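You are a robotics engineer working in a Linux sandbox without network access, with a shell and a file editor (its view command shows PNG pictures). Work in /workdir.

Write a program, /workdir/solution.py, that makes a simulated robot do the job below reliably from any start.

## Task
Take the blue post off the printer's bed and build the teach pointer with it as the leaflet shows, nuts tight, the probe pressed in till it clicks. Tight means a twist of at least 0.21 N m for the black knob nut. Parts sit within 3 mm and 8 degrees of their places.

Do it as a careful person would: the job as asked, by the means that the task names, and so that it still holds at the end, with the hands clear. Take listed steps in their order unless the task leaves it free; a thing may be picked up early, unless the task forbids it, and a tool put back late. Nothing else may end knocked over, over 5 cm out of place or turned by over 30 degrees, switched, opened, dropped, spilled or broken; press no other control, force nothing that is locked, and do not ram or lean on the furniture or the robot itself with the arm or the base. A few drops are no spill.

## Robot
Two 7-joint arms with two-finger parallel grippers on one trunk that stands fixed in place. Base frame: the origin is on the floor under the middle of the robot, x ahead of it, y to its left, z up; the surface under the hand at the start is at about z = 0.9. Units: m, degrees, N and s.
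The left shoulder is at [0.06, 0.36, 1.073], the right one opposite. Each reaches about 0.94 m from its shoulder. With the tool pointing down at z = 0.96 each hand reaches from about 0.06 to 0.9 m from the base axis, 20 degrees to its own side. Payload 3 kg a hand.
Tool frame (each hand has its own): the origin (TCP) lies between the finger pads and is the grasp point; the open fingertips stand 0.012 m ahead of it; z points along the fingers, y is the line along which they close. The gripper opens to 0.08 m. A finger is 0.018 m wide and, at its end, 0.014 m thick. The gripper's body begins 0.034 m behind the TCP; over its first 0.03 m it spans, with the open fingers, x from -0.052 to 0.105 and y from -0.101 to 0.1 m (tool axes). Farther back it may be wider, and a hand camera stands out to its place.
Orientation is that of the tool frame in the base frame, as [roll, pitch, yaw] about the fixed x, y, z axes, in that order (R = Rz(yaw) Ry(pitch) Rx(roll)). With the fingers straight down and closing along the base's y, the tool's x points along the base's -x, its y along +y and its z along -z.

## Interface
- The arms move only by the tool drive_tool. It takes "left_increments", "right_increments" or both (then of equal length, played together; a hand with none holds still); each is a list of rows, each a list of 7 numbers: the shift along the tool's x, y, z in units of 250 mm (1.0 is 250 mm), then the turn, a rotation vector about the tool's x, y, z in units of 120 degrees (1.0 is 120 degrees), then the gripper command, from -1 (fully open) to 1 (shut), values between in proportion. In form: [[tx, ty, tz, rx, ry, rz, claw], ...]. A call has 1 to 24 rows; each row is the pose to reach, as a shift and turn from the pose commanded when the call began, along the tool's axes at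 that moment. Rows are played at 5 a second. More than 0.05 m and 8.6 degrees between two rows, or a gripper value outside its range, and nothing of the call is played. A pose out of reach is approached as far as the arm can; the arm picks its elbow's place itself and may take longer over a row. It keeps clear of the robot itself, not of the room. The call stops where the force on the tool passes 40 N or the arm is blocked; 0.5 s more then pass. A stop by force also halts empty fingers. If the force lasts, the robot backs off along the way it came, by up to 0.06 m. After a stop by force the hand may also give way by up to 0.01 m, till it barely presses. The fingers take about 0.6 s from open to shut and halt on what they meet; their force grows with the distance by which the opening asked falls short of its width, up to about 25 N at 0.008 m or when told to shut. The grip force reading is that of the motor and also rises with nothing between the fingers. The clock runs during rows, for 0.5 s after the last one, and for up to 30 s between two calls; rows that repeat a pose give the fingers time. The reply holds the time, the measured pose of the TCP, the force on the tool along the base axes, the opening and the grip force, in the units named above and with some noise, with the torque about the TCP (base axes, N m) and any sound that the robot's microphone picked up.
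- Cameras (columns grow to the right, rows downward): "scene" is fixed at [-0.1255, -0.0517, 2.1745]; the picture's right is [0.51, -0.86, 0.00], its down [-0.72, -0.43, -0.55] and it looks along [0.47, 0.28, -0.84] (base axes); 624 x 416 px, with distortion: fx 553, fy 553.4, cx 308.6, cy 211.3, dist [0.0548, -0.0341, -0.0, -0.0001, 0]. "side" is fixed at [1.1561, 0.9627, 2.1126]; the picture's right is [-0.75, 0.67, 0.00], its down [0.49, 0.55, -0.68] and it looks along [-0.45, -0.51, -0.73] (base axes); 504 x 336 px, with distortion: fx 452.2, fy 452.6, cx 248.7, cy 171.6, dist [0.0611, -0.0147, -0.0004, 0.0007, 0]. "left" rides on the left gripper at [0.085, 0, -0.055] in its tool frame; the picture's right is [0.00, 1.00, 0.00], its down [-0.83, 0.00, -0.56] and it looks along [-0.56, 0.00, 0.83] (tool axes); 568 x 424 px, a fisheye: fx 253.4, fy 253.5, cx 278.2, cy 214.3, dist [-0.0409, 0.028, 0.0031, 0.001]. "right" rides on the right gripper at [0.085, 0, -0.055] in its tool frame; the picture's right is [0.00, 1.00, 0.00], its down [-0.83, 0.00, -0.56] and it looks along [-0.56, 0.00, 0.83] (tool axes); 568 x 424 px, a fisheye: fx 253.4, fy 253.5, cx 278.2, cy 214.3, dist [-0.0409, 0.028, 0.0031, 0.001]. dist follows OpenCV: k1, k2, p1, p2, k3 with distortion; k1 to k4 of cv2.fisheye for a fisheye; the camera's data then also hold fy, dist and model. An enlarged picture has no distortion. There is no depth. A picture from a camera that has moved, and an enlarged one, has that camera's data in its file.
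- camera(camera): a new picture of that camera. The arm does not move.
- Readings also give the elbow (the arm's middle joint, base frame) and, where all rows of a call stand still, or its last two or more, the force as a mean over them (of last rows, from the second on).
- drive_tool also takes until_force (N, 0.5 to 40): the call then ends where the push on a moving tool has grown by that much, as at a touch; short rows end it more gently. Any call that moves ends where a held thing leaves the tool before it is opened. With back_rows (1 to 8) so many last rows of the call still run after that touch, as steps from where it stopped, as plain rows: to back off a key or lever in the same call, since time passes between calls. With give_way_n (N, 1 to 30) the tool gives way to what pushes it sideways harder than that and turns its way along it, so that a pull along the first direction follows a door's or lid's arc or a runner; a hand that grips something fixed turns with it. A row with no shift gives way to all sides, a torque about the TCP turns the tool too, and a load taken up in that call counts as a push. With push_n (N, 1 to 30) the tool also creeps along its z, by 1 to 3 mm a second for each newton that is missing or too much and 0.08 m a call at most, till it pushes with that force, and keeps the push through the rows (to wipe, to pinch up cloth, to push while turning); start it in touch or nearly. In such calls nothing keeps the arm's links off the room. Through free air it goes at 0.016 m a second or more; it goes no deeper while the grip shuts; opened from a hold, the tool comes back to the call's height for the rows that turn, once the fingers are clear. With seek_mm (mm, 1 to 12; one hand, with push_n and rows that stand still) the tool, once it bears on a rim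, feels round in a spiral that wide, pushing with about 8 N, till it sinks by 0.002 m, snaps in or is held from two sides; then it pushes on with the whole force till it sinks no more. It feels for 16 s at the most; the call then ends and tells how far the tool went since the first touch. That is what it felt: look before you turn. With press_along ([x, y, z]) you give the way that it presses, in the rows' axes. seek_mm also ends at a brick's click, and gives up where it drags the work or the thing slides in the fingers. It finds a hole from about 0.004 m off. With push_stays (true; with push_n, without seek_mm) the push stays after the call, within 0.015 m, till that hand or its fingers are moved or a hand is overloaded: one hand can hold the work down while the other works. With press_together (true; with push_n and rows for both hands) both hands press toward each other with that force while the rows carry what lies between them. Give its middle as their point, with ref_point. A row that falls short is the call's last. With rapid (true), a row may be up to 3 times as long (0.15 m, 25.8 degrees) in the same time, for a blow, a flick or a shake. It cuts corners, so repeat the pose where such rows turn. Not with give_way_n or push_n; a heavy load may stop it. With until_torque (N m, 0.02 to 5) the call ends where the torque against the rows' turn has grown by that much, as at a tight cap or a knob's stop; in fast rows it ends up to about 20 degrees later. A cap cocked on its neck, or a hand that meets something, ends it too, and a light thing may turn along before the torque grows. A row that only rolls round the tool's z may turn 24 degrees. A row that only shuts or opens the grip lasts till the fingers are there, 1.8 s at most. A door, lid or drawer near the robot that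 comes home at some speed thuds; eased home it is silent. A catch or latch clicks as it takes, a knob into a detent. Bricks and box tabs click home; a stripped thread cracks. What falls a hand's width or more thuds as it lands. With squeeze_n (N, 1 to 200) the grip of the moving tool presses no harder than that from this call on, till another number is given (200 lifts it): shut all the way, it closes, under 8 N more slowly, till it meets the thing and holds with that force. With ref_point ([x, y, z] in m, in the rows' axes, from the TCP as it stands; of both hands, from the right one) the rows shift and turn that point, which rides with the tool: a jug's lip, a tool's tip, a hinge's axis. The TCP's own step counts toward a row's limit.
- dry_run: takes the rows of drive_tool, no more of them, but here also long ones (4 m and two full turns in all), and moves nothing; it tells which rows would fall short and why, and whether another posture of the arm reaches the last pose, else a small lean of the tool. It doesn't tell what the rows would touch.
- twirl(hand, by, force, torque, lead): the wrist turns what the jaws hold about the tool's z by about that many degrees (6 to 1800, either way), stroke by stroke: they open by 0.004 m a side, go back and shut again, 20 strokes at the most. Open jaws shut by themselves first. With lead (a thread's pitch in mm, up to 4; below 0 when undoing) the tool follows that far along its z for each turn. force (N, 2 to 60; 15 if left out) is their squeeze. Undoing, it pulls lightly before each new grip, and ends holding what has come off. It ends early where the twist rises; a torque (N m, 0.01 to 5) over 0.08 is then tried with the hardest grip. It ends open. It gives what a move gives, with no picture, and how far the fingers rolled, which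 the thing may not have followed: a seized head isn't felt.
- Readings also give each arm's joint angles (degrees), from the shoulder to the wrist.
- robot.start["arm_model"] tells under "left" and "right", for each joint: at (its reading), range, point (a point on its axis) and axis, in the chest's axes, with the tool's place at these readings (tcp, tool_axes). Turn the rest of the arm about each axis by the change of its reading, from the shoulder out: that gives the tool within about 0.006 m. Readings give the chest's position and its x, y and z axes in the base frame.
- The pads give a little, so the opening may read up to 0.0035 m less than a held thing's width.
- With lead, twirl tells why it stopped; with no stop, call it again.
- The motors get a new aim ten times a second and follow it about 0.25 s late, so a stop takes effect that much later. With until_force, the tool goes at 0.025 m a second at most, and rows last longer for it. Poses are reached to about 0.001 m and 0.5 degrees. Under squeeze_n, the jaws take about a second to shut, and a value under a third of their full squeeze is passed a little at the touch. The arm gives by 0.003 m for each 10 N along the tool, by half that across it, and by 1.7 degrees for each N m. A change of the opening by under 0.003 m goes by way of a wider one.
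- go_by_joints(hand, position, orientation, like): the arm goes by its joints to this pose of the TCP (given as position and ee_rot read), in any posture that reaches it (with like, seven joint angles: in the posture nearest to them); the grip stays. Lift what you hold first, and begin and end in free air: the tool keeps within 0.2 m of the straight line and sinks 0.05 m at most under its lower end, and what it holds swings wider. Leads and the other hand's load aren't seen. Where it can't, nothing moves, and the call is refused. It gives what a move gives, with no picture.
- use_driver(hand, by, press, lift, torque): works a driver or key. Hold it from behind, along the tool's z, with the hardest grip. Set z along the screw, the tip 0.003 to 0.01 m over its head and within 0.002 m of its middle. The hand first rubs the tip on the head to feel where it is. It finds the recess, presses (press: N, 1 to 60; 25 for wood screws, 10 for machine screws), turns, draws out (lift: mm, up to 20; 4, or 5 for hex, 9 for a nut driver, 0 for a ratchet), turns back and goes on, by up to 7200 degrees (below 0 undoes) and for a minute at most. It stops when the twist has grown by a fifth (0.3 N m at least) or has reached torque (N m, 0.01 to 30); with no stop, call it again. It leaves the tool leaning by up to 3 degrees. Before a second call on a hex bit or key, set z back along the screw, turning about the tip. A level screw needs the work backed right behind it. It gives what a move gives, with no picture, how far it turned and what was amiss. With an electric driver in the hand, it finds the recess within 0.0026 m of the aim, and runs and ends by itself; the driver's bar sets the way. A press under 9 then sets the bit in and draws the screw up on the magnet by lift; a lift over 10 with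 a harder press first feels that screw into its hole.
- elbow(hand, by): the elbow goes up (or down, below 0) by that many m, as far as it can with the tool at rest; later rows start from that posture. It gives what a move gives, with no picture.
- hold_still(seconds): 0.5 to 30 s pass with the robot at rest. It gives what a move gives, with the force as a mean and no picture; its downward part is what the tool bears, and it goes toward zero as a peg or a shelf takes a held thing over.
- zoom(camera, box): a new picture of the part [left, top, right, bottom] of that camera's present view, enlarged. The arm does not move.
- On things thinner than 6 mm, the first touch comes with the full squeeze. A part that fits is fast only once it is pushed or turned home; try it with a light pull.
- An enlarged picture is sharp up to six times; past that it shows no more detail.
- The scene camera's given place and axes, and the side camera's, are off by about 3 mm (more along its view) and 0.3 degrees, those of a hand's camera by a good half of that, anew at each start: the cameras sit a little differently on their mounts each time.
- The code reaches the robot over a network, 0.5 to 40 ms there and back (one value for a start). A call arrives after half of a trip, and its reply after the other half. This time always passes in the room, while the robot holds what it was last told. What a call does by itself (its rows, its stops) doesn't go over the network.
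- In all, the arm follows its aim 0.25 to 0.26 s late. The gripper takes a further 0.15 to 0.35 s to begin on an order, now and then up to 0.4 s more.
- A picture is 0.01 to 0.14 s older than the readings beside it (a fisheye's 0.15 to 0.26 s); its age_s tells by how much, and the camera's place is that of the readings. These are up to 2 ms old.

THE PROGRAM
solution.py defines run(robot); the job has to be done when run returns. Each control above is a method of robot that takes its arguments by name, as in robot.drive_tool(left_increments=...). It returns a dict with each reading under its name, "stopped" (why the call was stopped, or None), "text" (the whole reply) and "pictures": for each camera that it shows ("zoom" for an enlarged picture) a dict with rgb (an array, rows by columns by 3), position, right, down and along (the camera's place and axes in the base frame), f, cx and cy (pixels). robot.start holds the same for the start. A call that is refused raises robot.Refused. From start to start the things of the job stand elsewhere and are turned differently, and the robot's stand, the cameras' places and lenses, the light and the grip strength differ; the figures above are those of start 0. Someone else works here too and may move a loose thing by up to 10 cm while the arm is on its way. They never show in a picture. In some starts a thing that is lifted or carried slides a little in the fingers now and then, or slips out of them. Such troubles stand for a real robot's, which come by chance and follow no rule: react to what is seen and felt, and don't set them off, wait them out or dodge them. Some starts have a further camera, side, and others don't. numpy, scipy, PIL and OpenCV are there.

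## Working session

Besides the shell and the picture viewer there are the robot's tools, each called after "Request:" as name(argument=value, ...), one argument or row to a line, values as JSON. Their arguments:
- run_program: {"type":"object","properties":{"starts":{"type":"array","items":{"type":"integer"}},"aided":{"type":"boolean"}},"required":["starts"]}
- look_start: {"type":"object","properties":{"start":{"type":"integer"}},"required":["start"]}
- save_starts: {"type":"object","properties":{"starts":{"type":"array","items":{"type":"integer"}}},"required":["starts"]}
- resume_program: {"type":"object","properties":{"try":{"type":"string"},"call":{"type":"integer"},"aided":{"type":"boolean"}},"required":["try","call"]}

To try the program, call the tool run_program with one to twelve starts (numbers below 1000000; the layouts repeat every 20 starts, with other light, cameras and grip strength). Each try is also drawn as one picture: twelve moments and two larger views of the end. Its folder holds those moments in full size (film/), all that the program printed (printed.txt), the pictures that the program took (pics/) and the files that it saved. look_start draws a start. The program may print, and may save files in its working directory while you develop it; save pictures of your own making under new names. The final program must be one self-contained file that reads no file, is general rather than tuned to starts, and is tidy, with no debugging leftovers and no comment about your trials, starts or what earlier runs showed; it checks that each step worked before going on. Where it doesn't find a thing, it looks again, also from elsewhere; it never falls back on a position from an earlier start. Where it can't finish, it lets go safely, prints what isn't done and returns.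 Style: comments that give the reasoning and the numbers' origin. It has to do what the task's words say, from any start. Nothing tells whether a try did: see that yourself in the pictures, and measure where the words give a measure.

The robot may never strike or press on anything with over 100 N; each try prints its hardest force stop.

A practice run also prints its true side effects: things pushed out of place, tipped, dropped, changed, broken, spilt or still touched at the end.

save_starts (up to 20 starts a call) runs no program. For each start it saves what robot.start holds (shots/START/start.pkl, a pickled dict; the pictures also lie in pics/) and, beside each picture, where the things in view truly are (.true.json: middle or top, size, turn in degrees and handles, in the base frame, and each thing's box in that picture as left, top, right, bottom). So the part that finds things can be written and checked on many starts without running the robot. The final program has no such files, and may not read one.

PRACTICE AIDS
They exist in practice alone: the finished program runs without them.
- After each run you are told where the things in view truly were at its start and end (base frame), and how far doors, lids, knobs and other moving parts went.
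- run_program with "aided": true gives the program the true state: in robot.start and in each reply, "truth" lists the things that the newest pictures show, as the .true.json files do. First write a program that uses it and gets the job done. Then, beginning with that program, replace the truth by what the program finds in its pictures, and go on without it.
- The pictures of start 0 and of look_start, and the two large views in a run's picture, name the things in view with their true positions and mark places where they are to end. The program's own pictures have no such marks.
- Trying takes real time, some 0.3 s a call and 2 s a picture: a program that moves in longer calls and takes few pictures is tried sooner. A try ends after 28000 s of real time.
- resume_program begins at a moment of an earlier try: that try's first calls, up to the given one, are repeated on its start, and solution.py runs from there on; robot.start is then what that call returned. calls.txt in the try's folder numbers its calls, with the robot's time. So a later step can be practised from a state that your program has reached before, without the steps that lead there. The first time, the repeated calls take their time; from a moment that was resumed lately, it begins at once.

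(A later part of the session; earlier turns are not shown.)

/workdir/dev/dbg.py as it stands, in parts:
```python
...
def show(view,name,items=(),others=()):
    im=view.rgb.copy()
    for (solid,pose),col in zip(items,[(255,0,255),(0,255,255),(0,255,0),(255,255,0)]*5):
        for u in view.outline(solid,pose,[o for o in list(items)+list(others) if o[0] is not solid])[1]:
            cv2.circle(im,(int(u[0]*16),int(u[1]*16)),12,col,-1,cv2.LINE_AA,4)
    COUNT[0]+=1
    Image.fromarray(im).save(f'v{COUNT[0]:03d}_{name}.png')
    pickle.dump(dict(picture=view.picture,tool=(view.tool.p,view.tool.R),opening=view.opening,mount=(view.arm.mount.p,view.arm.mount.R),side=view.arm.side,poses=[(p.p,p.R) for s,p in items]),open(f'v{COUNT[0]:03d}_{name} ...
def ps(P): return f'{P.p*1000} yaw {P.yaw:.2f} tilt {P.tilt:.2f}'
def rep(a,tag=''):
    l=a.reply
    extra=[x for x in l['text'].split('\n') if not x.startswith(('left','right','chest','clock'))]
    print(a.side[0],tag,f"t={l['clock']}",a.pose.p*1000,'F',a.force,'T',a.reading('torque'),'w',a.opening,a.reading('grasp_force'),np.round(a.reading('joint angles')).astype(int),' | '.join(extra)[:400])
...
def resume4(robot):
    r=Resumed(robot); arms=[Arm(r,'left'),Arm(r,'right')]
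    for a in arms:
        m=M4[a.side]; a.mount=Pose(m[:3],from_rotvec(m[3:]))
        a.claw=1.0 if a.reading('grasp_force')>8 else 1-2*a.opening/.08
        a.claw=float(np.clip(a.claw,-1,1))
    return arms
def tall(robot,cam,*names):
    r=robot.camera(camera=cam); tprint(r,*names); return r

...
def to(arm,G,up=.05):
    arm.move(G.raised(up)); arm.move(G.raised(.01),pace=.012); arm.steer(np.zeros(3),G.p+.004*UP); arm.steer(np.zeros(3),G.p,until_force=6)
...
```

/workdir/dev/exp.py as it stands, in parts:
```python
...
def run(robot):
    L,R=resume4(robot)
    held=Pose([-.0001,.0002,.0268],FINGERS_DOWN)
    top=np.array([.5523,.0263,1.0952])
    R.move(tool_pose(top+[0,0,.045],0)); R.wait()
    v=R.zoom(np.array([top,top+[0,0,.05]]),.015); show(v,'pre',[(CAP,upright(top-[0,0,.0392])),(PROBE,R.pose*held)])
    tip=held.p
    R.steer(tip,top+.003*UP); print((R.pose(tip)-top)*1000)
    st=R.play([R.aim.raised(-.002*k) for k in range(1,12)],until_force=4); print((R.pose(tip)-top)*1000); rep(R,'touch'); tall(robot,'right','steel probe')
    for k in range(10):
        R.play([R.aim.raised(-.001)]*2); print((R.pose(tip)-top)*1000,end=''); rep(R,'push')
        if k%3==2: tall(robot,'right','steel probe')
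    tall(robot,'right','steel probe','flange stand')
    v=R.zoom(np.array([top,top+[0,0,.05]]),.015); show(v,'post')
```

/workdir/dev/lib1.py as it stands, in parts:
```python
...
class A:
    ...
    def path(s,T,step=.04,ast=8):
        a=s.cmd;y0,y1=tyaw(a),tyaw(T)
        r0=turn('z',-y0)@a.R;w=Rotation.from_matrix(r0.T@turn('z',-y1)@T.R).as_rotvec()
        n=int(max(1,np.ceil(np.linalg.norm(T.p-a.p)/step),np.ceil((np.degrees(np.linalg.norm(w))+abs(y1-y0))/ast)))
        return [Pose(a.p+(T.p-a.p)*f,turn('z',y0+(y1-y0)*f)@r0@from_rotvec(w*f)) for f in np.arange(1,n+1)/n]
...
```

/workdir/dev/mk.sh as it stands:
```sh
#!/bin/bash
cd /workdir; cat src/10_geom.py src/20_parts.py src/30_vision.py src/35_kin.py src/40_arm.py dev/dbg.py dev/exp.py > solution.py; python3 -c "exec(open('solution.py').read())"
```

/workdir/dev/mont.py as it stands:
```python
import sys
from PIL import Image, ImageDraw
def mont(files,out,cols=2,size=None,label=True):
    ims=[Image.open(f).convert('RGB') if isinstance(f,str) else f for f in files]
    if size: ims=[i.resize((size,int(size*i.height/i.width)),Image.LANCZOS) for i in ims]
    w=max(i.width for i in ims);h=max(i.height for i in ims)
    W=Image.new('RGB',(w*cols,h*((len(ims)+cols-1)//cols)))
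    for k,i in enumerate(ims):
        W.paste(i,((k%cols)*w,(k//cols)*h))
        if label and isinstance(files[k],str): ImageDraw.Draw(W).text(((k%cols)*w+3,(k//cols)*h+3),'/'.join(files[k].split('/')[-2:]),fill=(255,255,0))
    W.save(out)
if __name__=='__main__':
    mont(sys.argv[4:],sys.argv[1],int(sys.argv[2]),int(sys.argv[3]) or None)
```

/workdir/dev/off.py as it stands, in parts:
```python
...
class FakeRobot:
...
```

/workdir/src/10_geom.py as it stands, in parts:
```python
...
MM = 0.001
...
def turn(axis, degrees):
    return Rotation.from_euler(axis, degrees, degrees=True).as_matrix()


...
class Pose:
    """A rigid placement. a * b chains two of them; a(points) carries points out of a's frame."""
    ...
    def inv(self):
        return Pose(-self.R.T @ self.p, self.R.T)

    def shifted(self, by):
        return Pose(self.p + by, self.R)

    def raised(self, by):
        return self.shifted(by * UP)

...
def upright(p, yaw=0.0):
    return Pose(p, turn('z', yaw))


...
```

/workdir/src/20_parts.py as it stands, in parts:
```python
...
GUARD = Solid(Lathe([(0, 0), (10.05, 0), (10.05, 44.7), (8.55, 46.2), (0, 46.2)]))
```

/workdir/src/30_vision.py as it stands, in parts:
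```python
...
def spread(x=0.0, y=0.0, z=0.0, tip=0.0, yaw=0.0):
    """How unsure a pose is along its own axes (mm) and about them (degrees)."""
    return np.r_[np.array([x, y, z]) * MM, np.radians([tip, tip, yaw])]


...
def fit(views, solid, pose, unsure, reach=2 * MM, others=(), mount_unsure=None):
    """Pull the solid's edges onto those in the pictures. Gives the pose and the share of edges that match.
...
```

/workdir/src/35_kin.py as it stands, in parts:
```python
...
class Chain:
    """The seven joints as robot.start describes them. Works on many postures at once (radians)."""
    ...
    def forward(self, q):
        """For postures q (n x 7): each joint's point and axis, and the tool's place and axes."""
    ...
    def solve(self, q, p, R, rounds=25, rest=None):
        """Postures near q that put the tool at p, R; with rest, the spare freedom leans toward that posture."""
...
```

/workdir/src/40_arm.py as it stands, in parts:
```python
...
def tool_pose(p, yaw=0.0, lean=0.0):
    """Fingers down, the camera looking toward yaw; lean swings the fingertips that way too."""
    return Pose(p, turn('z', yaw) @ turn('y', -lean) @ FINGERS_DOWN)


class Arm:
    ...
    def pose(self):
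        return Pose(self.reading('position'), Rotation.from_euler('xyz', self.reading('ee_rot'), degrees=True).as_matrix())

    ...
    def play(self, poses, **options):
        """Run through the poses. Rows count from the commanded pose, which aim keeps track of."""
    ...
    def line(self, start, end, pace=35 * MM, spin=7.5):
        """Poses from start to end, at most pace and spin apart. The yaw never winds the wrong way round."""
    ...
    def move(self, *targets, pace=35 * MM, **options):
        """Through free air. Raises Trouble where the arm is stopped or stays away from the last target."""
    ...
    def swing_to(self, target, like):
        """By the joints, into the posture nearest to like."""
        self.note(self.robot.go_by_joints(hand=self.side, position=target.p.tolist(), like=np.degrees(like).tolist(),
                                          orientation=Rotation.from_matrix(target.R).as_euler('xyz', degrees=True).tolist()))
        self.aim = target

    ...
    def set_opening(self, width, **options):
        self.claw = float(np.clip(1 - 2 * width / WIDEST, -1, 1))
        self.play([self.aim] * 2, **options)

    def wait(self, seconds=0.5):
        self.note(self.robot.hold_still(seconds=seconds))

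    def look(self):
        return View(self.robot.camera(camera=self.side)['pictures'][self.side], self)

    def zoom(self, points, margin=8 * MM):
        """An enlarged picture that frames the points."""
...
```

View /tmp/m.png

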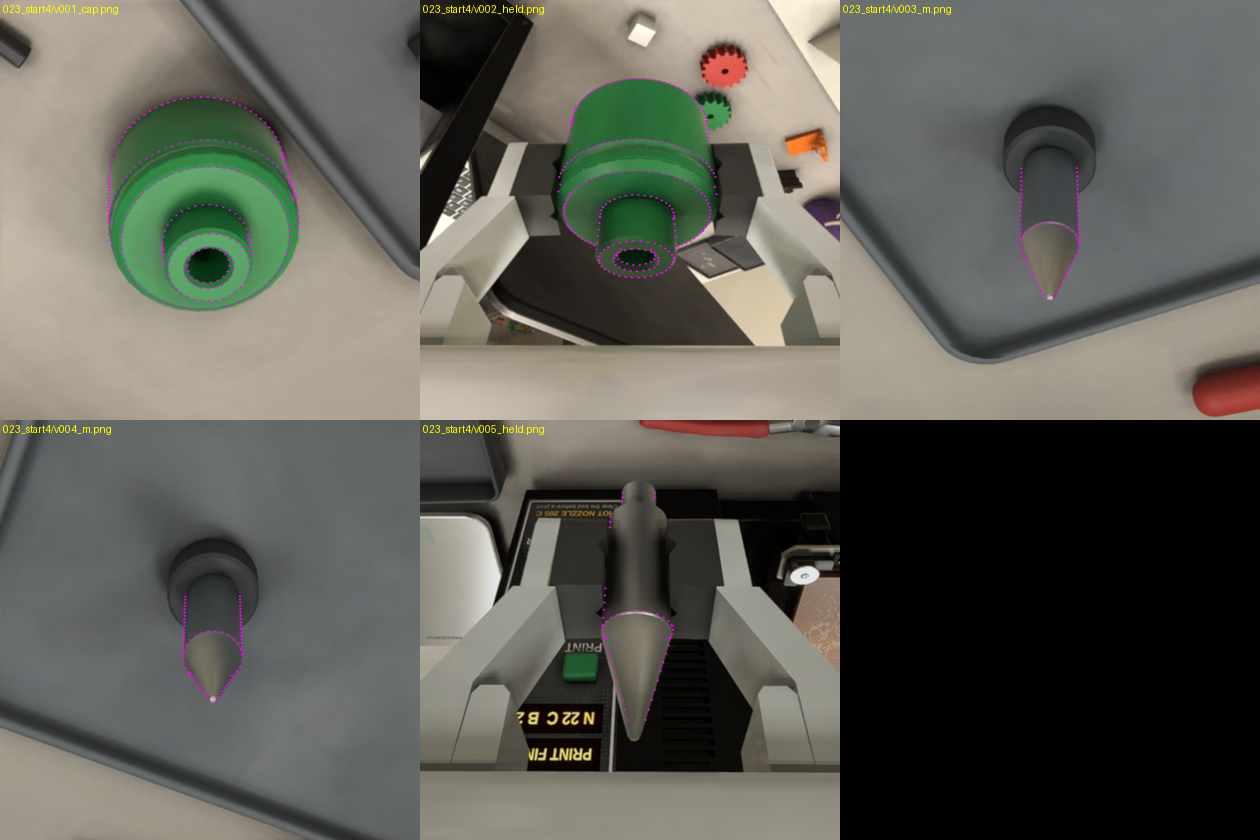

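Request:
resume_program(
  try="023_start4",
  call=523,
  aided=true,
)

```text
start 4: the program ran to its end; ended at 751 s after 24 calls; force stops 0; side effects: tp nose is still touched; picture: runs/024_start4/film.png
truly, at the start (base frame, m): blue printed part middle [0.848, 0.067, 1.058], turned 113.0 degrees; pin adapter middle [0.5, 0.22, 0.915], turned -70.0 degrees; clamp yoke middle [0.585, 0.19, 0.919], turned -90.0 degrees; grip collar middle [0.614, -0.286, 0.926], turned 23.0 degrees; nose cap middle [0.665, 0.231, 0.919], turned -56.0 degrees; tip guard middle [0.661, -0.086, 0.923], turned -178.0 degrees; black knob nut middle [0.535, -0.142, 0.913], turned 68.0 degrees; black knob nut middle [0.649, 0.03, 0.911], turned 139.0 degrees; steel probe middle [0.58, -0.175, 0.93], turned -90.0 degrees; print key middle [0.795, -0.212, 1.061], slid to -0.0 (shut 0.0, open 0.003); stop key middle [0.796, -0.249, 1.061], slid to -0.0 (shut 0.0, open 0.003); pointer leaflet middle [0.539, 0.561, 1.033], turned -93.0 degrees; heat key middle [0.795, -0.212, 1.03], slid to -0.0 (shut 0.0, open 0.003); printed gear middle [0.7, 0.4, 0.908], turned -90.0 degrees; feed key middle [0.796, -0.249, 1.03], slid to -0.0 (shut 0.0, open 0.003); printed test cube middle [0.735, 0.31, 0.91], turned 21.0 degrees
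truly, at the end (base frame, m): blue printed part middle [0.552, 0.026, 1.011], turned 149.0 degrees; pin adapter middle [0.552, 0.026, 0.941], turned -91.0 degrees; clamp yoke middle [0.552, 0.026, 0.977], turned -91.0 degrees; grip collar middle [0.553, 0.026, 1.008], turned 23.0 degrees; nose cap middle [0.553, 0.027, 1.075], turned -54.0 degrees; tip guard middle [0.661, -0.086, 0.923], turned -178.0 degrees; black knob nut middle [0.551, -0.032, 0.992], turned 15.0 degrees; black knob nut middle [0.65, 0.031, 0.911], turned 136.0 degrees; steel probe middle [0.588, -0.195, 0.911], turned 103.0 degrees; flange stand middle [0.552, 0.026, 0.946], turned -91.0 degrees; pointer kit tray middle [0.541, 0.031, 0.907], turned -90.0 degrees; hex key middle [0.7, 0.14, 0.902], turned -78.0 degrees; pliers middle [0.723, -0.09, 0.908], turned 82.0 degrees; print key middle [0.795, -0.212, 1.061], slid to -0.0 (shut 0.0, open 0.003); heat key middle [0.795, -0.212, 1.03], slid to -0.0 (shut 0.0, open 0.003); print bed middle [0.885, 0.03, 0.98], slid to 0.17 (shut 0.0, open 0.17)
truly, parts that move: print key slides from 0 (shut) to 3 (open) mm: -0 at the start, -0 to -0 on the way, -0 at the end; stop key slides from 0 (shut) to 3 (open) mm: -0 at the start, -0 to -0 on the way, -0 at the end; heat key slides from 0 (shut) to 3 (open) mm: -0 at the start, -0 to -0 on the way, -0 at the end; feed key slides from 0 (shut) to 3 (open) mm: -0 at the start, -0 to -0 on the way, -0 at the end; head cable chain slides from 0 (shut) to 55 (open) mm: 0 at the start, 0 to 0 on the way, 0 at the end; bed key slides from 0 (shut) to 3 (open) mm: -0 at the start, -0 to -0 on the way, -0 at the end; printer gantry slides from 0 (shut) to 168 (open) mm: 0.1 at the start, 0.1 to 0.1 on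 the way, 0.1 at the end; print head slides from 0 (shut) to 110 (open) mm: 0 at the start, 0 to 0 on the way, 0 at the end
[0.7 0.1 0.4]
[  1.    0.4 -14.6]
r touch t=741.6 [ 553.2   26.5 1107.4] F [0.9 0.6 0.4] T [-0.02, -0.01, -0.01] w 0.0 17.4 [  0  17  44  97 -12  72  46] stopped in row 11 (right hand): the force on the tool changed by as much as was asked; the commanded pose now lies on the row's line, as far along as the tool got
   TRUE steel probe [0.588, -0.195, 0.911] 103.0 90 [0.902, 0.919]
[  1.45   1.3  -14.9 ]r push t=742.6 [ 553.6   27.4 1107.1] F [-0.4 -0.9  3.6] T [-0.05, 0.03, 0.03] w 0.0 17.0 [  0  17  44  96 -12  72  46] 
[  1.25   0.8  -15.  ]r push t=743.5 [ 553.4   26.9 1107. ] F [-0.5 -0.5  4. ] T [-0.08, 0.06, -0.04] w 0.0 17.5 [  0  17  44  96 -12  72  46] 
[  1.35   0.85 -14.9 ]r push t=744.4 [ 553.5   26.9 1107.1] F [-0.1  1.   8.5] T [-0.01, 0.06, 0.03] w 0.0 17.5 [  0  16  44  97 -12  71  46] 
   TRUE steel probe [0.588, -0.195, 0.911] 103.0 90 [0.902, 0.919]
[  1.45   0.85 -14.9 ]r push t=745.4 [ 553.6   26.9 1107.1] F [-0.8  0.   8.6] T [-0.01, 0.05, 0.0] w 0.0 17.4 [  0  16  44  97 -12  71  46] 
[  1.59   1.1  -14.9 ]r push t=746.4 [ 553.7   27.2 1107.1] F [ 0.1 -0.7 10. ] T [-0.06, 0.04, 0.01] w 0.0 17.9 [  0  17  44  97 -12  71  46] 
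[  1.49   1.1  -14.9 ]r push t=747.3 [ 553.6   27.2 1107.1] F [-0.5 -0.9 12.5] T [-0.08, 0.07, -0.04] w 0.0 17.6 [  0  17  44  97 -12  71  46] 
   TRUE steel probe [0.588, -0.195, 0.911] 103.0 90 [0.902, 0.919]
[  1.39   1.   -14.9 ]r push t=748.2 [ 553.5   27.1 1107.1] F [-0.1 -2.1 14. ] T [-0.07, 0.14, 0.0] w 0.0 17.4 [  0  17  44  97 -12  71  46] 
[  1.34   0.75 -15.  ]r push t=749.2 [ 553.4   26.8 1107. ] F [-0.7 -1.  15.7] T [-0.02, 0.09, -0.01] w 0.0 16.8 [  0  16  44  97 -12  71  46] 
[  1.24   0.65 -15.  ]r push t=750.1 [ 553.3   26.7 1107. ] F [ 0.2 -0.3 18.6] T [-0.07, 0.11, 0.04] w 0.0 17.5 [  0  16  44  97 -12  71  46] 
   TRUE steel probe [0.588, -0.195, 0.911] 103.0 90 [0.902, 0.919]
[  1.24   0.65 -15.  ]r push t=751.1 [ 553.3   26.7 1107. ] F [-0.7  0.2 17.4] T [-0.05, 0.09, 0.01] w 0.0 17.5 [  0  16  44  97 -12  71  46] 
   TRUE steel probe [0.588, -0.195, 0.911] 103.0 90 [0.902, 0.919]
   TRUE flange stand [0.552, 0.026, 0.946] -91.0 0 [0.904, 0.989]
```

```bash
cd /workdir; sed -n '518,530p' runs/024_start4/calls.txt; ls runs/024_start4/pics runs/024_start4/film; python dev/mont.py /tmp/m.png 3 420 runs/024_start4/pics/*right.png runs/024_start4/film/*0[0-3]*
```

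```text
518 726.3 s drive_tool
519 727.6 s drive_tool
520 729.5 s drive_tool
521 731.5 s drive_tool
522 732.5 s hold_still
523 732.5 s zoom
524 733.6 s hold_still
525 733.6 s camera
526 733.6 s camera
527 735.8 s drive_tool
528 736.8 s hold_still
529 736.8 s zoom
530 738.9 s drive_tool
runs/024_start4/film:
00_657s.png
01_657s.png
02_692s.png
03_692s.png
04_692s.png
05_692s.png
06_730s.png
07_730s.png
08_730s.png
09_730s.png
10_751s.png
11_751s.png

runs/024_start4/pics:
589_zoom.json
589_zoom.png
591_left.json
591_left.png
592_right.json
592_right.png
595_zoom.json
595_zoom.png
598_right.json
598_right.png
602_right.json
602_right.png
606_right.json
606_right.png
610_right.json
610_right.png
612_right.json
612_right.png
613_zoom.json
613_zoom.png
```

View /tmp/m.png

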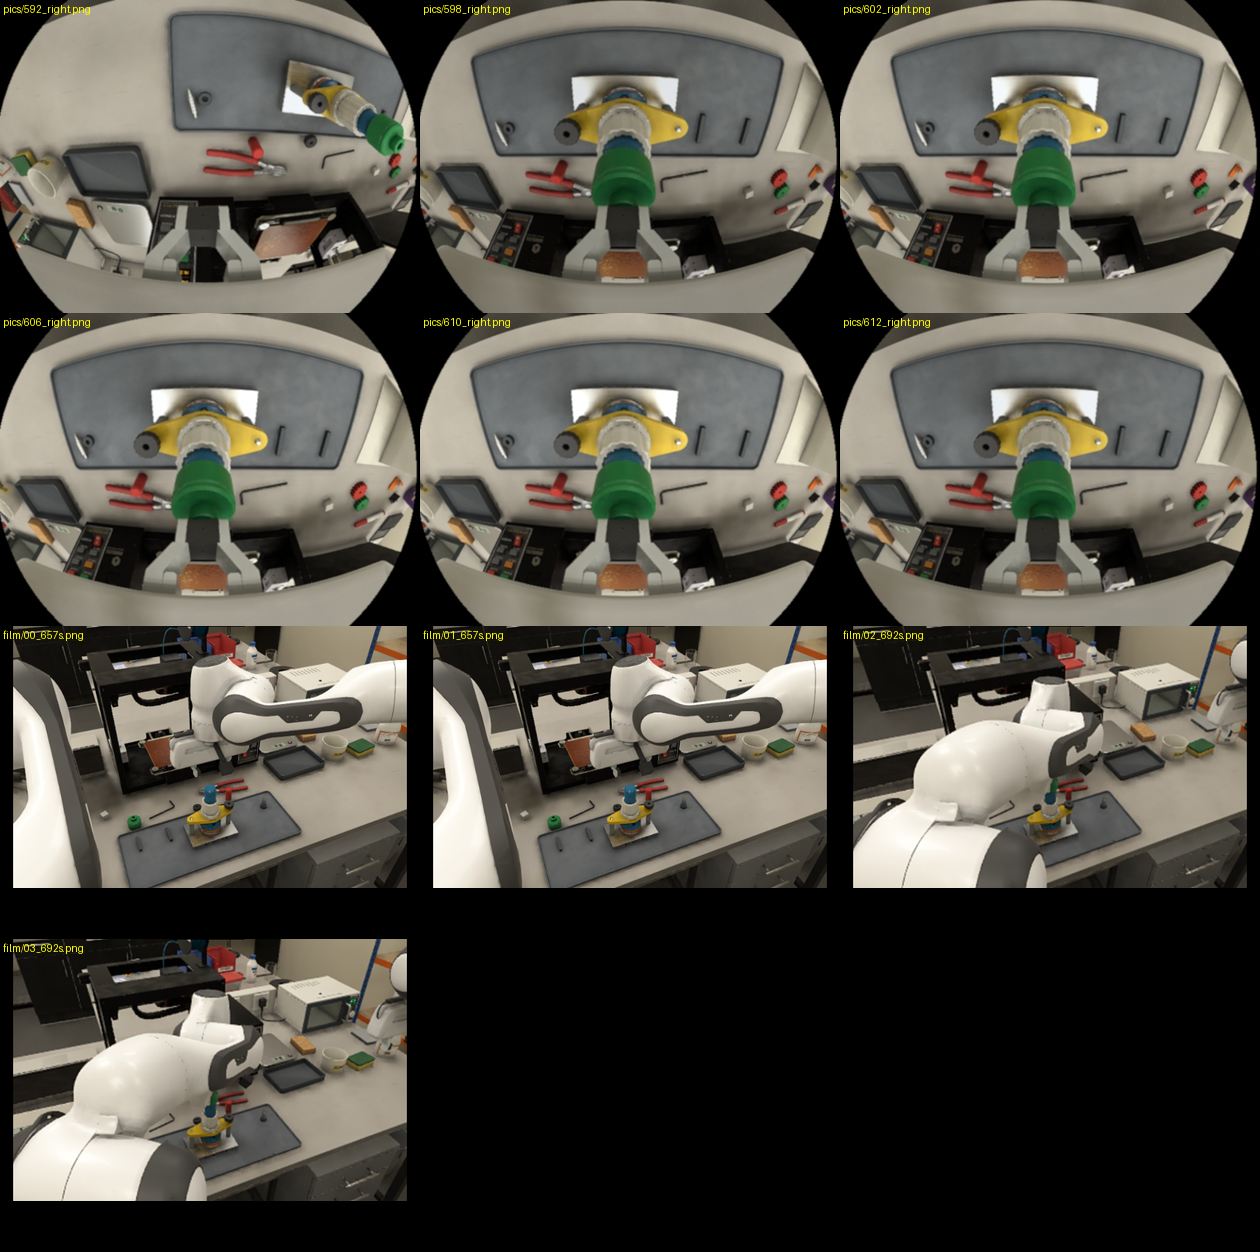

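```bash
cd /workdir; python - <<'E'
s=open('dev/exp.py').read()
s=s.replace("    R.move(tool_pose(top+[0,0,.045],0)); R.wait()","    R.move(R.aim.raised(.22),tool_pose(top+[0,0,.05],0)); R.wait(); rep(R,'over')\n    if R.opening<.005: return")
open('dev/exp.py','w').write(s)
E
sh dev/mk.sh
```

```text
(no output)
```

Request:
resume_program(
  try="023_start4",
  call=519,
  aided=true,
)

```text
start 4: the program ran to its end; ended at 747 s after 24 calls; force stops 0; side effects: tp probe is still touched; picture: runs/025_start4/film.png
truly, at the start (base frame, m): blue printed part middle [0.848, 0.067, 1.058], turned 113.0 degrees; pin adapter middle [0.5, 0.22, 0.915], turned -70.0 degrees; clamp yoke middle [0.585, 0.19, 0.919], turned -90.0 degrees; grip collar middle [0.614, -0.286, 0.926], turned 23.0 degrees; nose cap middle [0.665, 0.231, 0.919], turned -56.0 degrees; tip guard middle [0.661, -0.086, 0.923], turned -178.0 degrees; black knob nut middle [0.535, -0.142, 0.913], turned 68.0 degrees; black knob nut middle [0.649, 0.03, 0.911], turned 139.0 degrees; steel probe middle [0.58, -0.175, 0.93], turned -90.0 degrees; print key middle [0.795, -0.212, 1.061], slid to -0.0 (shut 0.0, open 0.003); stop key middle [0.796, -0.249, 1.061], slid to -0.0 (shut 0.0, open 0.003); pointer leaflet middle [0.539, 0.561, 1.033], turned -93.0 degrees; heat key middle [0.795, -0.212, 1.03], slid to -0.0 (shut 0.0, open 0.003); printed gear middle [0.7, 0.4, 0.908], turned -90.0 degrees; feed key middle [0.796, -0.249, 1.03], slid to -0.0 (shut 0.0, open 0.003); printed test cube middle [0.735, 0.31, 0.91], turned 21.0 degrees
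truly, at the end (base frame, m): blue printed part middle [0.553, 0.026, 1.011], turned 149.0 degrees; pin adapter middle [0.552, 0.026, 0.941], turned -91.0 degrees; clamp yoke middle [0.552, 0.026, 0.977], turned -91.0 degrees; grip collar middle [0.553, 0.026, 1.008], turned 23.0 degrees; nose cap middle [0.553, 0.026, 1.075], turned -53.0 degrees; tip guard middle [0.661, -0.086, 0.923], turned -178.0 degrees; black knob nut middle [0.551, -0.032, 0.992], turned 15.0 degrees; black knob nut middle [0.65, 0.031, 0.911], turned 136.0 degrees; steel probe middle [0.553, 0.026, 1.111], turned -90.0 degrees; flange stand middle [0.552, 0.026, 0.946], turned -91.0 degrees; pointer kit tray middle [0.541, 0.031, 0.907], turned -90.0 degrees; hex key middle [0.7, 0.14, 0.902], turned -78.0 degrees; pliers middle [0.723, -0.09, 0.908], turned 82.0 degrees; print key middle [0.795, -0.212, 1.061], slid to -0.0 (shut 0.0, open 0.003); heat key middle [0.795, -0.212, 1.03], slid to -0.0 (shut 0.0, open 0.003); print bed middle [0.885, 0.03, 0.98], slid to 0.17 (shut 0.0, open 0.17)
truly, parts that move: print key slides from 0 (shut) to 3 (open) mm: -0 at the start, -0 to -0 on the way, -0 at the end; stop key slides from 0 (shut) to 3 (open) mm: -0 at the start, -0 to -0 on the way, -0 at the end; heat key slides from 0 (shut) to 3 (open) mm: -0 at the start, -0 to -0 on the way, -0 at the end; feed key slides from 0 (shut) to 3 (open) mm: -0 at the start, -0 to -0 on the way, -0 at the end; head cable chain slides from 0 (shut) to 55 (open) mm: 0 at the start, 0 to 0 on the way, 0 at the end; bed key slides from 0 (shut) to 3 (open) mm: -0 at the start, -0 to -0 on the way, -0 at the end; printer gantry slides from 0 (shut) to 168 (open) mm: 0.1 at the start, 0.1 to 0.1 on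 the way, 0.1 at the end; print head slides from 0 (shut) to 110 (open) mm: 0 at the start, 0 to 0 on the way, 0 at the end
r over t=733.4 [ 552.3   28.  1144.4] F [-0.8 -0.2  0.1] T [0.01, 0.0, 0.03] w 0.0124 22.0 [ -3  17  48  92 -13  77  46] 
[ 0.5 -0.   3.2]
[ 1.  -0.  -4.2]
r touch t=737.6 [ 553.2   26.1 1117.8] F [ 0.6  0.1 -0.8] T [0.02, 0.04, 0.0] w 0.0124 22.0 [ -3  17  47  95 -13  73  46] stopped in row 7 (right hand): the force on the tool changed by as much as was asked; the commanded pose now lies on the row's line, as far along as the tool got
   TRUE steel probe [0.554, 0.026, 1.117] -90.0 0 [1.091, 1.144]
[ 0.6  -0.85 -4.5 ]r push t=738.6 [ 552.8   25.2 1117.5] F [0.3 0.3 0.3] T [0.0, -0.01, 0.0] w 0.0124 22.4 [ -4  17  47  96 -13  73  46] 
[ 0.6 -0.8 -4.5]r push t=739.5 [ 552.8   25.3 1117.5] F [-0.5 -1.2  2.9] T [-0.01, -0.01, -0.01] w 0.0124 21.5 [ -4  17  47  96 -13  73  46] 
[ 0.35  0.5  -5.  ]r push t=740.4 [ 552.5   26.6 1117. ] F [ 0.4 -0.9  6. ] T [-0.05, 0.03, 0.01] w 0.0124 22.1 [ -3  17  47  96 -13  73  47] 
   TRUE steel probe [0.553, 0.026, 1.116] -90.0 0 [1.09, 1.143]
[ 0.45  0.4  -5.1 ]r push t=741.4 [ 552.6   26.5 1116.9] F [ 0.6 -0.6  5.5] T [-0.04, 0.01, 0.01] w 0.0124 22.1 [ -3  17  47  96 -13  73  47] 
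[ 0.75  0.35 -5.9 ]r push t=742.4 [ 552.9   26.4 1116.1] F [ 0.1 -0.2  8. ] T [-0.03, -0.03, -0.01] w 0.0124 21.8 [ -3  17  47  96 -13  73  47] 
[ 0.69  0.15 -6.1 ]r push t=743.3 [ 552.8   26.2 1115.9] F [-0.6 -0.1  8.6] T [-0.02, -0.01, 0.01] w 0.0124 21.4 [ -4  17  47  96 -13  73  46] 
   TRUE steel probe [0.553, 0.026, 1.115] -90.0 0 [1.089, 1.142]
[ 0.29 -0.05 -6.6 ]r push t=744.2 [ 552.4   26.  1115.4] F [ 0.1 -0.2  9.1] T [-0.03, -0.02, 0.02] w 0.0124 22.3 [ -4  17  47  96 -13  72  46] 
[ 0.39  0.35 -6.7 ]r push t=745.2 [ 552.5   26.4 1115.3] F [ 0.6  0.9 10.7] T [-0.01, -0.05, 0.05] w 0.0124 22.4 [ -4  17  47  96 -13  72  47] 
[ 1.15  0.65 -9.9 ]r push t=746.1 [ 553.3   26.7 1112.1] F [-1.4 -1.4  7. ] T [0.02, 0.0, 0.0] w 0.0124 22.0 [ -3  17  47  96 -13  72  47] heard: snap
   TRUE steel probe [0.554, 0.027, 1.112] -90.0 0 [1.085, 1.138]
[  0.59   0.25 -10.6 ]r push t=747.1 [ 552.7   26.3 1111.4] F [-0.3 -0.1  8.2] T [0.03, -0.02, -0.04] w 0.0124 21.8 [ -3  17  47  96 -13  72  47] 
   TRUE steel probe [0.553, 0.026, 1.111] -90.0 0 [1.085, 1.137]
   TRUE flange stand [0.552, 0.026, 0.946] -91.0 0 [0.904, 0.989]
```

```bash
cd /workdir; tail -1 runs/025_start4/calls.txt; cat dev/off.py; cat > /tmp/t.py <<'E'
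import sys; sys.path.insert(0,'dev')
from off import *
r=FakeRobot(4)
rest=np.radians([[0,0,0,110,0,70,0.]])
for side,sg in (('left',1),('right',-1)):
    A=Arm(r,side); C=Chain(r.start,side)
    print(side,np.degrees(C.low).round(),np.degrees(C.high).round())
    for x,z in [(.45,1.15),(.55,1.2),(.35,1.15)]:
      for roll in range(-180,180,45):
        T=tool_pose([x,0,z],-90*sg,90); T=T*Pose((0,0,0),turn('z',roll))
        q0=rest+np.random.default_rng(0).normal(0,.7,(40,7)); q0=np.clip(q0,C.low,C.high)
        q,ok=C.solve(q0,T.p,T.R,40,rest)
        if ok.any():
            q=q[ok]; m=np.minimum(q-C.low,C.high-q).min(1); i=np.argmin(np.linalg.norm(q-rest,axis=1)); print(x,z,roll,np.degrees(q[i]).round(),np.degrees(m[i]).round(),C.forward(q[i:i+1])[0][0,3].round(2))
        else: print(x,z,roll,'none')
E
python /tmp/t.py
```

```text
543 747.1 s zoom
import sys,pickle,glob,json,time
sys.path.insert(0,'/workdir/dev')
from PIL import Image
for f in sorted(glob.glob('/workdir/src/*.py')): exec(compile(open(f).read(),f,'exec'))
np.set_printoptions(precision=2,suppress=True,linewidth=200)
class FakeRobot:
    def __init__(s,n): s.start=pickle.load(open(f'/workdir/shots/{n}/start.pkl','rb'))
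def truths(n):
    T={}
    for f in glob.glob(f'/workdir/shots/{n}/pics/*.true.json'):
        for t in json.load(open(f))['things']:
            l=T.setdefault(t['name'],[])
            if not any(np.allclose(t['centre'],u['centre']) for u in l): l.append(t)
    return T
from PIL import ImageDraw
class FA: pass
def loadv(f):
    d=pickle.load(open(f,'rb')); a=FA(); a.pose=Pose(*d['tool']); a.opening=d['opening']; a.mount=Pose(*d['mount']); a.side=d['side']
    v=View(d['picture'],a); v.poses=[Pose(*p) for p in d['poses']]; return v
def grid(v,O,U,V,ur,vr,px=1000,step=.02,gamma=1,proj=None):
    us=np.arange(ur[0],ur[1],1/px); vs=np.arange(vr[1],vr[0],-1/px)
    P=np.array(O)+us[None,:,None]*np.array(U)+vs[:,None,None]*np.array(V)
    uv=(proj or v.project)(P).astype(np.float32)
    im=cv2.remap(v.rgb if hasattr(v,'rgb') else v,uv[...,0],uv[...,1],cv2.INTER_CUBIC); im=(255*(im/255.)**gamma).astype(np.uint8)
    I=Image.fromarray(im); d=ImageDraw.Draw(I)
    for u in np.arange(np.ceil(ur[0]/step)*step,ur[1],step):
        c=(u-ur[0])*px; d.text((c+2,2),f'{u*1000:.0f}',fill=(255,255,0))
        for r in range(0,len(vs),4): d.point((c,r),fill=(255,0,255))
    for w in np.arange(np.ceil(vr[0]/step)*step,vr[1],step):
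        c=(vr[1]-w)*px; d.text((2,c+2),f'{w*1000:.0f}',fill=(255,255,0))
        for r in range(0,len(us),4): d.point((r,c),fill=(255,0,255))
    return np.array(I)
def save(ims,f='/tmp/m.png',cols=None):
    cols=cols or len(ims); h=max(i.shape[0] for i in ims); w=max(i.shape[1] for i in ims); rows=-(-len(ims)//cols)
    M=np.zeros((h*rows,w*cols,3),np.uint8)
    for k,i in enumerate(ims): M[k//cols*h:k//cols*h+i.shape[0],k%cols*w:k%cols*w+i.shape[1]]=i
    Image.fromarray(M).save(f)
left [-164.  -99. -164.    6. -164.  -33. -209.] [164.  99. 164. 174. 164. 179. 119.]
0.45 1.15 -180 [ 19. -12.   6. 143. 108.  72.  47.] 31.0 [0.07 0.35 1.4 ]
0.45 1.15 -135 [ 18. -12.   7. 143. 108.  73.   2.] 31.0 [0.07 0.35 1.4 ]
0.45 1.15 -90 [ 17. -12.   8. 143. 108.  73. -43.] 31.0 [0.07 0.34 1.4 ]
0.45 1.15 -45 [ 15. -12.   9. 143. 108.  73. -88.] 31.0 [0.07 0.34 1.4 ]
0.45 1.15 0 [-59.  90.  92. 147. -43.   2. -45.] 9.0 [0.29 0.59 1.07]
0.45 1.15 45 [-58.  94.  91. 145. -56.   5. -81.] 5.0 [0.3  0.59 1.05]
0.45 1.15 90 [ 122.  -97.  -89.  144.  -61.    7. -121.] 2.0 [0.3  0.58 1.04]
0.45 1.15 135 [ 20. -12.   5. 143. 108.  72.  92.] 27.0 [0.07 0.35 1.4 ]
0.55 1.2 -180 [ 11.  -1.  10. 124. 101.  73.  55.] 50.0 [0.13 0.33 1.39]
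0.55 1.2 -135 [ 11.  -1.  10. 124. 101.  73.  10.] 50.0 [0.13 0.33 1.39]
0.55 1.2 -90 [ 10.  -1.  10. 124. 101.  73. -35.] 50.0 [0.13 0.33 1.39]
0.55 1.2 -45 [ 10.  -1.  10. 124. 101.  73. -80.] 50.0 [0.13 0.33 1.39]
0.55 1.2 0 [  10.   -1.   10.  124.  101.   73. -125.] 50.0 [0.13 0.33 1.39]
0.55 1.2 45 [-51.  95. 101. 129. -38.  17. -93.] 4.0 [0.32 0.56 1.06]
0.55 1.2 90 [ -50.   99.  101.  128.  -47.   20. -132.] 0.0 [0.32 0.55 1.04]
0.55 1.2 135 [ 11.  -1.   9. 124. 101.  73. 100.] 19.0 [0.13 0.33 1.39]
0.35 1.15 -180 [ 29. -28.   4. 157. 114.  66.  46.] 17.0 [-0.01  0.39  1.39]
0.35 1.15 -135 [ 26. -28.   7. 158. 114.  67.   2.] 16.0 [-0.01  0.39  1.39]
0.35 1.15 -90 [ 23. -29.  10. 158. 115.  69. -43.] 16.0 [-0.02  0.38  1.39]
0.35 1.15 -45 [ 20. -29.  13. 158. 115.  70. -87.] 16.0 [-0.02  0.37  1.39]
0.35 1.15 0 [-62.  74.  90. 159. -58. -16. -25.] 15.0 [0.28 0.59 1.16]
0.35 1.15 45 [ -60.   91.   89.  150. -106.    0.  -30.] 8.0 [0.29 0.59 1.06]
0.35 1.15 90 [121. -59. -93. 154. -77. -29. -91.] 4.0 [0.27 0.55 1.23]
0.35 1.15 135 [ 32. -28.   2. 157. 113.  65.  91.] 17.0 [-0.01  0.4   1.39]
right [-164.  -99. -164.    6. -164.  -33. -209.] [164.  99. 164. 174. 164. 179. 119.]
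0.45 1.15 -180 [ 19. -12.   6. 143. 108.  72.  47.] 31.0 [ 0.07 -0.35  1.4 ]
0.45 1.15 -135 [ 20. -12.   5. 143. 107.  72.  92.] 27.0 [ 0.07 -0.35  1.4 ]
0.45 1.15 -90 [ 122.  -97.  -89.  144.  -61.    7. -121.] 2.0 [ 0.3  -0.58  1.04]
0.45 1.15 -45 [-58.  94.  91. 145. -56.   5. -81.] 5.0 [ 0.3  -0.59  1.05]
0.45 1.15 0 [-59.  90.  92. 147. -43.   2. -45.] 9.0 [ 0.29 -0.59  1.07]
0.45 1.15 45 [ 15. -12.   9. 143. 108.  73. -88.] 31.0 [ 0.07 -0.34  1.4 ]
0.45 1.15 90 [ 16. -12.   8. 143. 108.  73. -43.] 31.0 [ 0.07 -0.34  1.4 ]
0.45 1.15 135 [ 18. -12.   7. 143. 108.  73.   2.] 31.0 [ 0.07 -0.35  1.4 ]
0.55 1.2 -180 [ 11.  -1.  10. 124. 101.  73.  55.] 50.0 [ 0.13 -0.33  1.39]
0.55 1.2 -135 [ 11.  -1.   9. 124. 101.  73. 100.] 19.0 [ 0.13 -0.33  1.39]
0.55 1.2 -90 [ -50.   99.  101.  128.  -47.   20. -132.] 0.0 [ 0.32 -0.55  1.04]
0.55 1.2 -45 [-51.  95. 101. 129. -38.  17. -93.] 4.0 [ 0.32 -0.56  1.06]
0.55 1.2 0 [  10.   -1.   10.  124.  101.   73. -125.] 50.0 [ 0.13 -0.33  1.39]
0.55 1.2 45 [ 10.  -1.  10. 124. 101.  73. -80.] 50.0 [ 0.13 -0.33  1.39]
0.55 1.2 90 [ 10.  -1.  10. 124. 101.  73. -35.] 50.0 [ 0.13 -0.33  1.39]
0.55 1.2 135 [ 10.  -1.  10. 124. 101.  73.  10.] 50.0 [ 0.13 -0.33  1.39]
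0.35 1.15 -180 [ 29. -28.   4. 157. 114.  66.  46.] 17.0 [-0.01 -0.39  1.39]
0.35 1.15 -135 [ 32. -28.   2. 157. 113.  65.  91.] 17.0 [-0.01 -0.4   1.39]
0.35 1.15 -90 [121. -59. -93. 154. -77. -29. -91.] 4.0 [ 0.27 -0.55  1.23]
0.35 1.15 -45 [ -60.   91.   89.  150. -106.    0.  -30.] 8.0 [ 0.29 -0.59  1.06]
0.35 1.15 0 [-62.  74.  90. 159. -58. -16. -25.] 15.0 [ 0.28 -0.59  1.16]
0.35 1.15 45 [ 20. -29.  13. 158. 115.  70. -87.] 16.0 [-0.02 -0.37  1.39]
0.35 1.15 90 [ 23. -29.  10. 158. 115.  69. -43.] 16.0 [-0.02 -0.38  1.39]
0.35 1.15 135 [ 26. -28.   7. 158. 114.  67.   2.] 16.0 [-0.01 -0.39  1.39]
```

```bash
cd /workdir; cat > dev/exp.py <<'E'
def run(robot):
    L,R=resume4(robot)
    top=np.array([.5527,.0263,1.0952])
    R.play([R.aim.raised(-.001),R.aim.raised(-.002),R.aim.raised(-.003)]); rep(R,'more'); print(list(R.reply)[-8:])
    R.play([Pose(R.pose.p,R.aim.R)]*2); R.play([R.aim.raised(.001*k) for k in range(1,5)],until_force=3); rep(R,'pull'); tall(robot,'right','steel probe','nose cap')
    R.set_opening(.035); R.move(R.aim.raised(.07))
    g=upright([.661,-.086,.9])
    R.move(tool_pose([.64,-.1,1.19],45),tool_pose([.64,-.1,1.02],45)); R.wait()
    v=R.zoom(g(GUARD.corners)); g,q=fit([v],GUARD,g,spread(3,3,.3),reach=3*MM); print(ps(g),q)
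    to(R,tool_pose(g([0,0,.027]),45)); R.set_opening(0); rep(R,'grip'); held=R.pose.inv()*g
    R.move(R.aim.raised(.25),tool_pose(top+[0,0,.08],45)); rep(R,'over')
    st=R.play([R.aim.raised(-.004*k) for k in range(1,16)],until_force=4); rep(R,'touch'); print((R.pose(held.p)-top)*1000); tall(robot,'right','tip guard')
    R.play([R.aim.raised(-.001*k) for k in range(1,5)]); rep(R,'push');  print((R.pose(held.p)-top)*1000)
    R.set_opening(.04); R.move(R.aim.raised(.07)); tall(robot,'right','tip guard')
    n=upright([.65,.031,.9])
    R.move(tool_pose([.6,-.1,1.2],0),tool_pose([.66,-.1,1.0],0),tool_pose([.665,.0,.99],0),until_force=5); R.wait()
    tall(robot,'right','black knob nut')
    to(R,tool_pose([.65,.031,.917],0),up=.03); R.set_opening(0); rep(R,'grip')
    R.move(R.aim.raised(.04).shifted(np.array([.01,0,0])),tool_pose([.66,-.15,1.0],0),tool_pose([.55,-.2,1.25],0))
    T=tool_pose([.5,0,1.27],90,90)*Pose((0,0,0),turn('z',180))
    R.swing_to(T,np.radians([11,-1,10,124,101,73,55])); rep(R,'present')
    L.set_opening(.045)
    U=tool_pose([.5,.12,1.27],-90,90)*Pose((0,0,0),turn('z',-90))
    L.swing_to(U,np.radians([10,-1,10,124,101,73,-35])); rep(L,'face')
    for d in (.06,.03,.02,.01,.006):
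        st=L.play(L.line(L.aim,L.aim,.01)[:0]+[Pose([.5,y,1.27],U.R) for y in np.linspace(L.aim.p[1],d,8)[1:]],until_force=5); rep(L,f'in {d}')
        if d in(.06,.006): L.wait(); show(L.look(),'ho')
    L.set_opening(0); rep(L,'grip'); R.set_opening(.045); rep(R,'open')
    R.play([R.aim.shifted(np.array([0,-.01*k,0])) for k in range(1,8)],until_force=5); rep(R,'back'); L.wait(); rep(L,'has'); show(L.look(),'ho')
E
sh dev/mk.sh
```

```text
(no output)
```

Request:
resume_program(
  try="025_start4",
  call=543,
  aided=true,
)

```text
start 4: the program crashed; ended at 799 s after 29 calls; force stops 1, the hardest at 48 N; side effects: blue part is still touched; tp guard is still touched; picture: runs/026_start4/film.png
truly, at the start (base frame, m): blue printed part middle [0.848, 0.067, 1.058], turned 113.0 degrees; pin adapter middle [0.5, 0.22, 0.915], turned -70.0 degrees; clamp yoke middle [0.585, 0.19, 0.919], turned -90.0 degrees; grip collar middle [0.614, -0.286, 0.926], turned 23.0 degrees; nose cap middle [0.665, 0.231, 0.919], turned -56.0 degrees; tip guard middle [0.661, -0.086, 0.923], turned -178.0 degrees; black knob nut middle [0.535, -0.142, 0.913], turned 68.0 degrees; black knob nut middle [0.649, 0.03, 0.911], turned 139.0 degrees; steel probe middle [0.58, -0.175, 0.93], turned -90.0 degrees; print key middle [0.795, -0.212, 1.061], slid to -0.0 (shut 0.0, open 0.003); stop key middle [0.796, -0.249, 1.061], slid to -0.0 (shut 0.0, open 0.003); pointer leaflet middle [0.539, 0.561, 1.033], turned -93.0 degrees; heat key middle [0.795, -0.212, 1.03], slid to -0.0 (shut 0.0, open 0.003); printed gear middle [0.7, 0.4, 0.908], turned -90.0 degrees; feed key middle [0.796, -0.249, 1.03], slid to -0.0 (shut 0.0, open 0.003); printed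 test cube middle [0.735, 0.31, 0.91], turned 21.0 degrees
truly, at the end (base frame, m): blue printed part middle [0.552, 0.029, 1.012], turned 149.0 degrees; pin adapter middle [0.552, 0.026, 0.941], turned -91.0 degrees; clamp yoke middle [0.552, 0.027, 0.977], turned -91.0 degrees; grip collar middle [0.552, 0.03, 1.009], turned 25.0 degrees; nose cap middle [0.552, 0.034, 1.077], turned -51.0 degrees; tip guard middle [0.557, 0.038, 1.118], turned -176.0 degrees; black knob nut middle [0.551, -0.032, 0.992], turned 15.0 degrees; black knob nut middle [0.65, 0.031, 0.911], turned 136.0 degrees; flange stand middle [0.551, 0.026, 0.946], turned -91.0 degrees; hex key middle [0.7, 0.14, 0.902], turned -78.0 degrees; pointer kit tray middle [0.541, 0.031, 0.907], turned -90.0 degrees; pliers middle [0.723, -0.09, 0.908], turned 82.0 degrees; print bed middle [0.885, 0.03, 0.98], slid to 0.17 (shut 0.0, open 0.17); printed test cube middle [0.735, 0.31, 0.91], turned 21.0 degrees; stop key middle [0.796, -0.249, 1.061], slid to -0.0 (shut 0.0, open 0.003); filament printer middle [0.945, -0.002, 1.181], turned -90.0 degrees
truly, parts that move: print key slides from 0 (shut) to 3 (open) mm: -0 at the start, -0 to -0 on the way, -0 at the end; stop key slides from 0 (shut) to 3 (open) mm: -0 at the start, -0 to -0 on the way, -0 at the end; heat key slides from 0 (shut) to 3 (open) mm: -0 at the start, -0 to -0 on the way, -0 at the end; feed key slides from 0 (shut) to 3 (open) mm: -0 at the start, -0 to -0 on the way, -0 at the end; printer power switch turns from -14 (shut) to 14 (open) degrees: 14 at the start, 14 to 14 on the way, 14 at the end; bed key slides from 0 (shut) to 3 (open) mm: -0 at the start, -0 to -0 on the way, -0 at the end; home key slides from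 0 (shut) to 3 (open) mm: -0 at the start, -0 to -0 on the way, -0 at the end; head cable chain slides from 0 (shut) to 55 (open) mm: 0 at the start, 0 to 0 on the way, 0 at the end
r more t=749.4 [ 553.2   26.4 1111. ] F [ 0.4 -1.4 13.7] T [0.02, 0.04, -0.01] w 0.0124 22.5 [ -3  17  47  96 -13  72  47] 
['right_grasp_force', 'right_joint angles', 'right_elbow', "right joints allow a turn about the tool's z of", 'chest position', 'chest axes', 'truth', 'pictures']
r pull t=751.7 [ 553.9   25.6 1111.7] F [-1.3  0.3  0.3] T [0.05, 0.01, -0.02] w 0.0124 22.6 [ -3  17  47  96 -13  72  46] 
   TRUE steel probe [0.554, 0.026, 1.111] -90.0 0 [1.085, 1.137]
   TRUE nose cap [0.554, 0.026, 1.076] -53.0 1 [1.056, 1.095]
[661.97 -85.46 900.  ] yaw 0.00 tilt 0.00 0.9810126582278481
r grip t=766.0 [661.3 -85.6 927.8] F [-0.2 -0.1  0. ] T [0.03, 0.01, -0.03] w 0.019 21.9 [-10  36  40  99 -27  56  -4] 
r over t=769.3 [ 553.4   25.  1175.8] F [-0.4 -0.2 -0.1] T [0.0, 0.01, -0.01] w 0.019 21.4 [ -6  18  53  87 -14  82   2] 
r touch t=772.8 [ 554.6   25.4 1122.7] F [-0.6  0.4  0.8] T [0.03, 0.05, -0.05] w 0.019 22.6 [ -7  19  52  94 -15  75   2] stopped in row 15 (right hand): the force on the tool changed by as much as was asked; the commanded pose now lies on the row's line, as far along as the tool got
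[ 2.5  -0.76 -0.3 ]
   TRUE tip guard [0.554, 0.025, 1.118] -177.0 0 [1.095, 1.141]
r push t=774.2 [ 553.8   25.5 1122.1] F [0.4 1.1 7.6] T [0.0, 0.01, -0.01] w 0.019 21.5 [ -7  18  52  95 -15  74   2] 
[ 1.8  -0.62 -0.9 ]
   TRUE tip guard [0.554, 0.025, 1.118] -177.0 0 [1.095, 1.141]
   TRUE black knob nut [0.551, -0.032, 0.992] 15.0 0 [0.982, 1.001]
   TRUE black knob nut [0.65, 0.031, 0.911] 136.0 12 [0.897, 0.924]
Traceback (most recent call last):
  File "solution.py", line 732, in run
    to(R,tool_pose([.65,.031,.917],0),up=.03); R.set_opening(0); rep(R,'grip')
    ~~^^^^^^^^^^^^^^^^^^^^^^^^^^^^^^^^^^^^^^^
  File "solution.py", line 710, in to
    arm.move(G.raised(up)); arm.move(G.raised(.01),pace=.012); arm.steer(np.zeros(3),G.p+.004*UP); arm.steer(np.zeros(3),G.p,until_force=6)
    ~~~~~~~~^^^^^^^^^^^^^^
  File "solution.py", line 586, in move
    raise Trouble(f'the {self.side} arm was stopped: {self.reply["stopped"]}')
<run_path>.Trouble: the right arm was stopped: stopped in row 3 (right hand): the force on the tool passed its limit at 48 N (the readings are from after the stop); the commanded pose is now the measured one
```

```bash
cd /workdir; grep -n ' 766.0 ' runs/026_start4/calls.txt; cat > dev/exp.py <<'E'
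def run(robot):
    L,R=resume4(robot)
    R.move(R.aim.raised(.2),tool_pose([.55,-.2,1.25],0))
    T=tool_pose([.5,0,1.27],90,90)*Pose((0,0,0),turn('z',180))
    R.swing_to(T,np.radians([11,-1,10,124,101,73,55])); rep(R,'present')
    L.set_opening(.045)
    U=tool_pose([.5,.12,1.27],-90,90)*Pose((0,0,0),turn('z',-90))
    L.swing_to(U,np.radians([10,-1,10,124,101,73,-35])); rep(L,'face')
    for d in (.06,.04,.03,.02,.01,.004):
        st=L.play([Pose([.5,y,1.27],U.R) for y in np.linspace(L.aim.p[1],d,8)[1:]],until_force=5); rep(L,f'in {d}')
        if d in(.06,.004): L.wait(); show(L.look(),'ho')
    L.set_opening(0); rep(L,'grip'); R.set_opening(.045); rep(R,'open')
    R.play([R.aim.shifted(np.array([0,-.01*k,0])) for k in range(1,8)],until_force=5); rep(R,'back'); L.wait(); rep(L,'has'); show(L.look(),'ho')
E
sh dev/mk.sh
```

```text
561:561 766.0 s drive_tool
```

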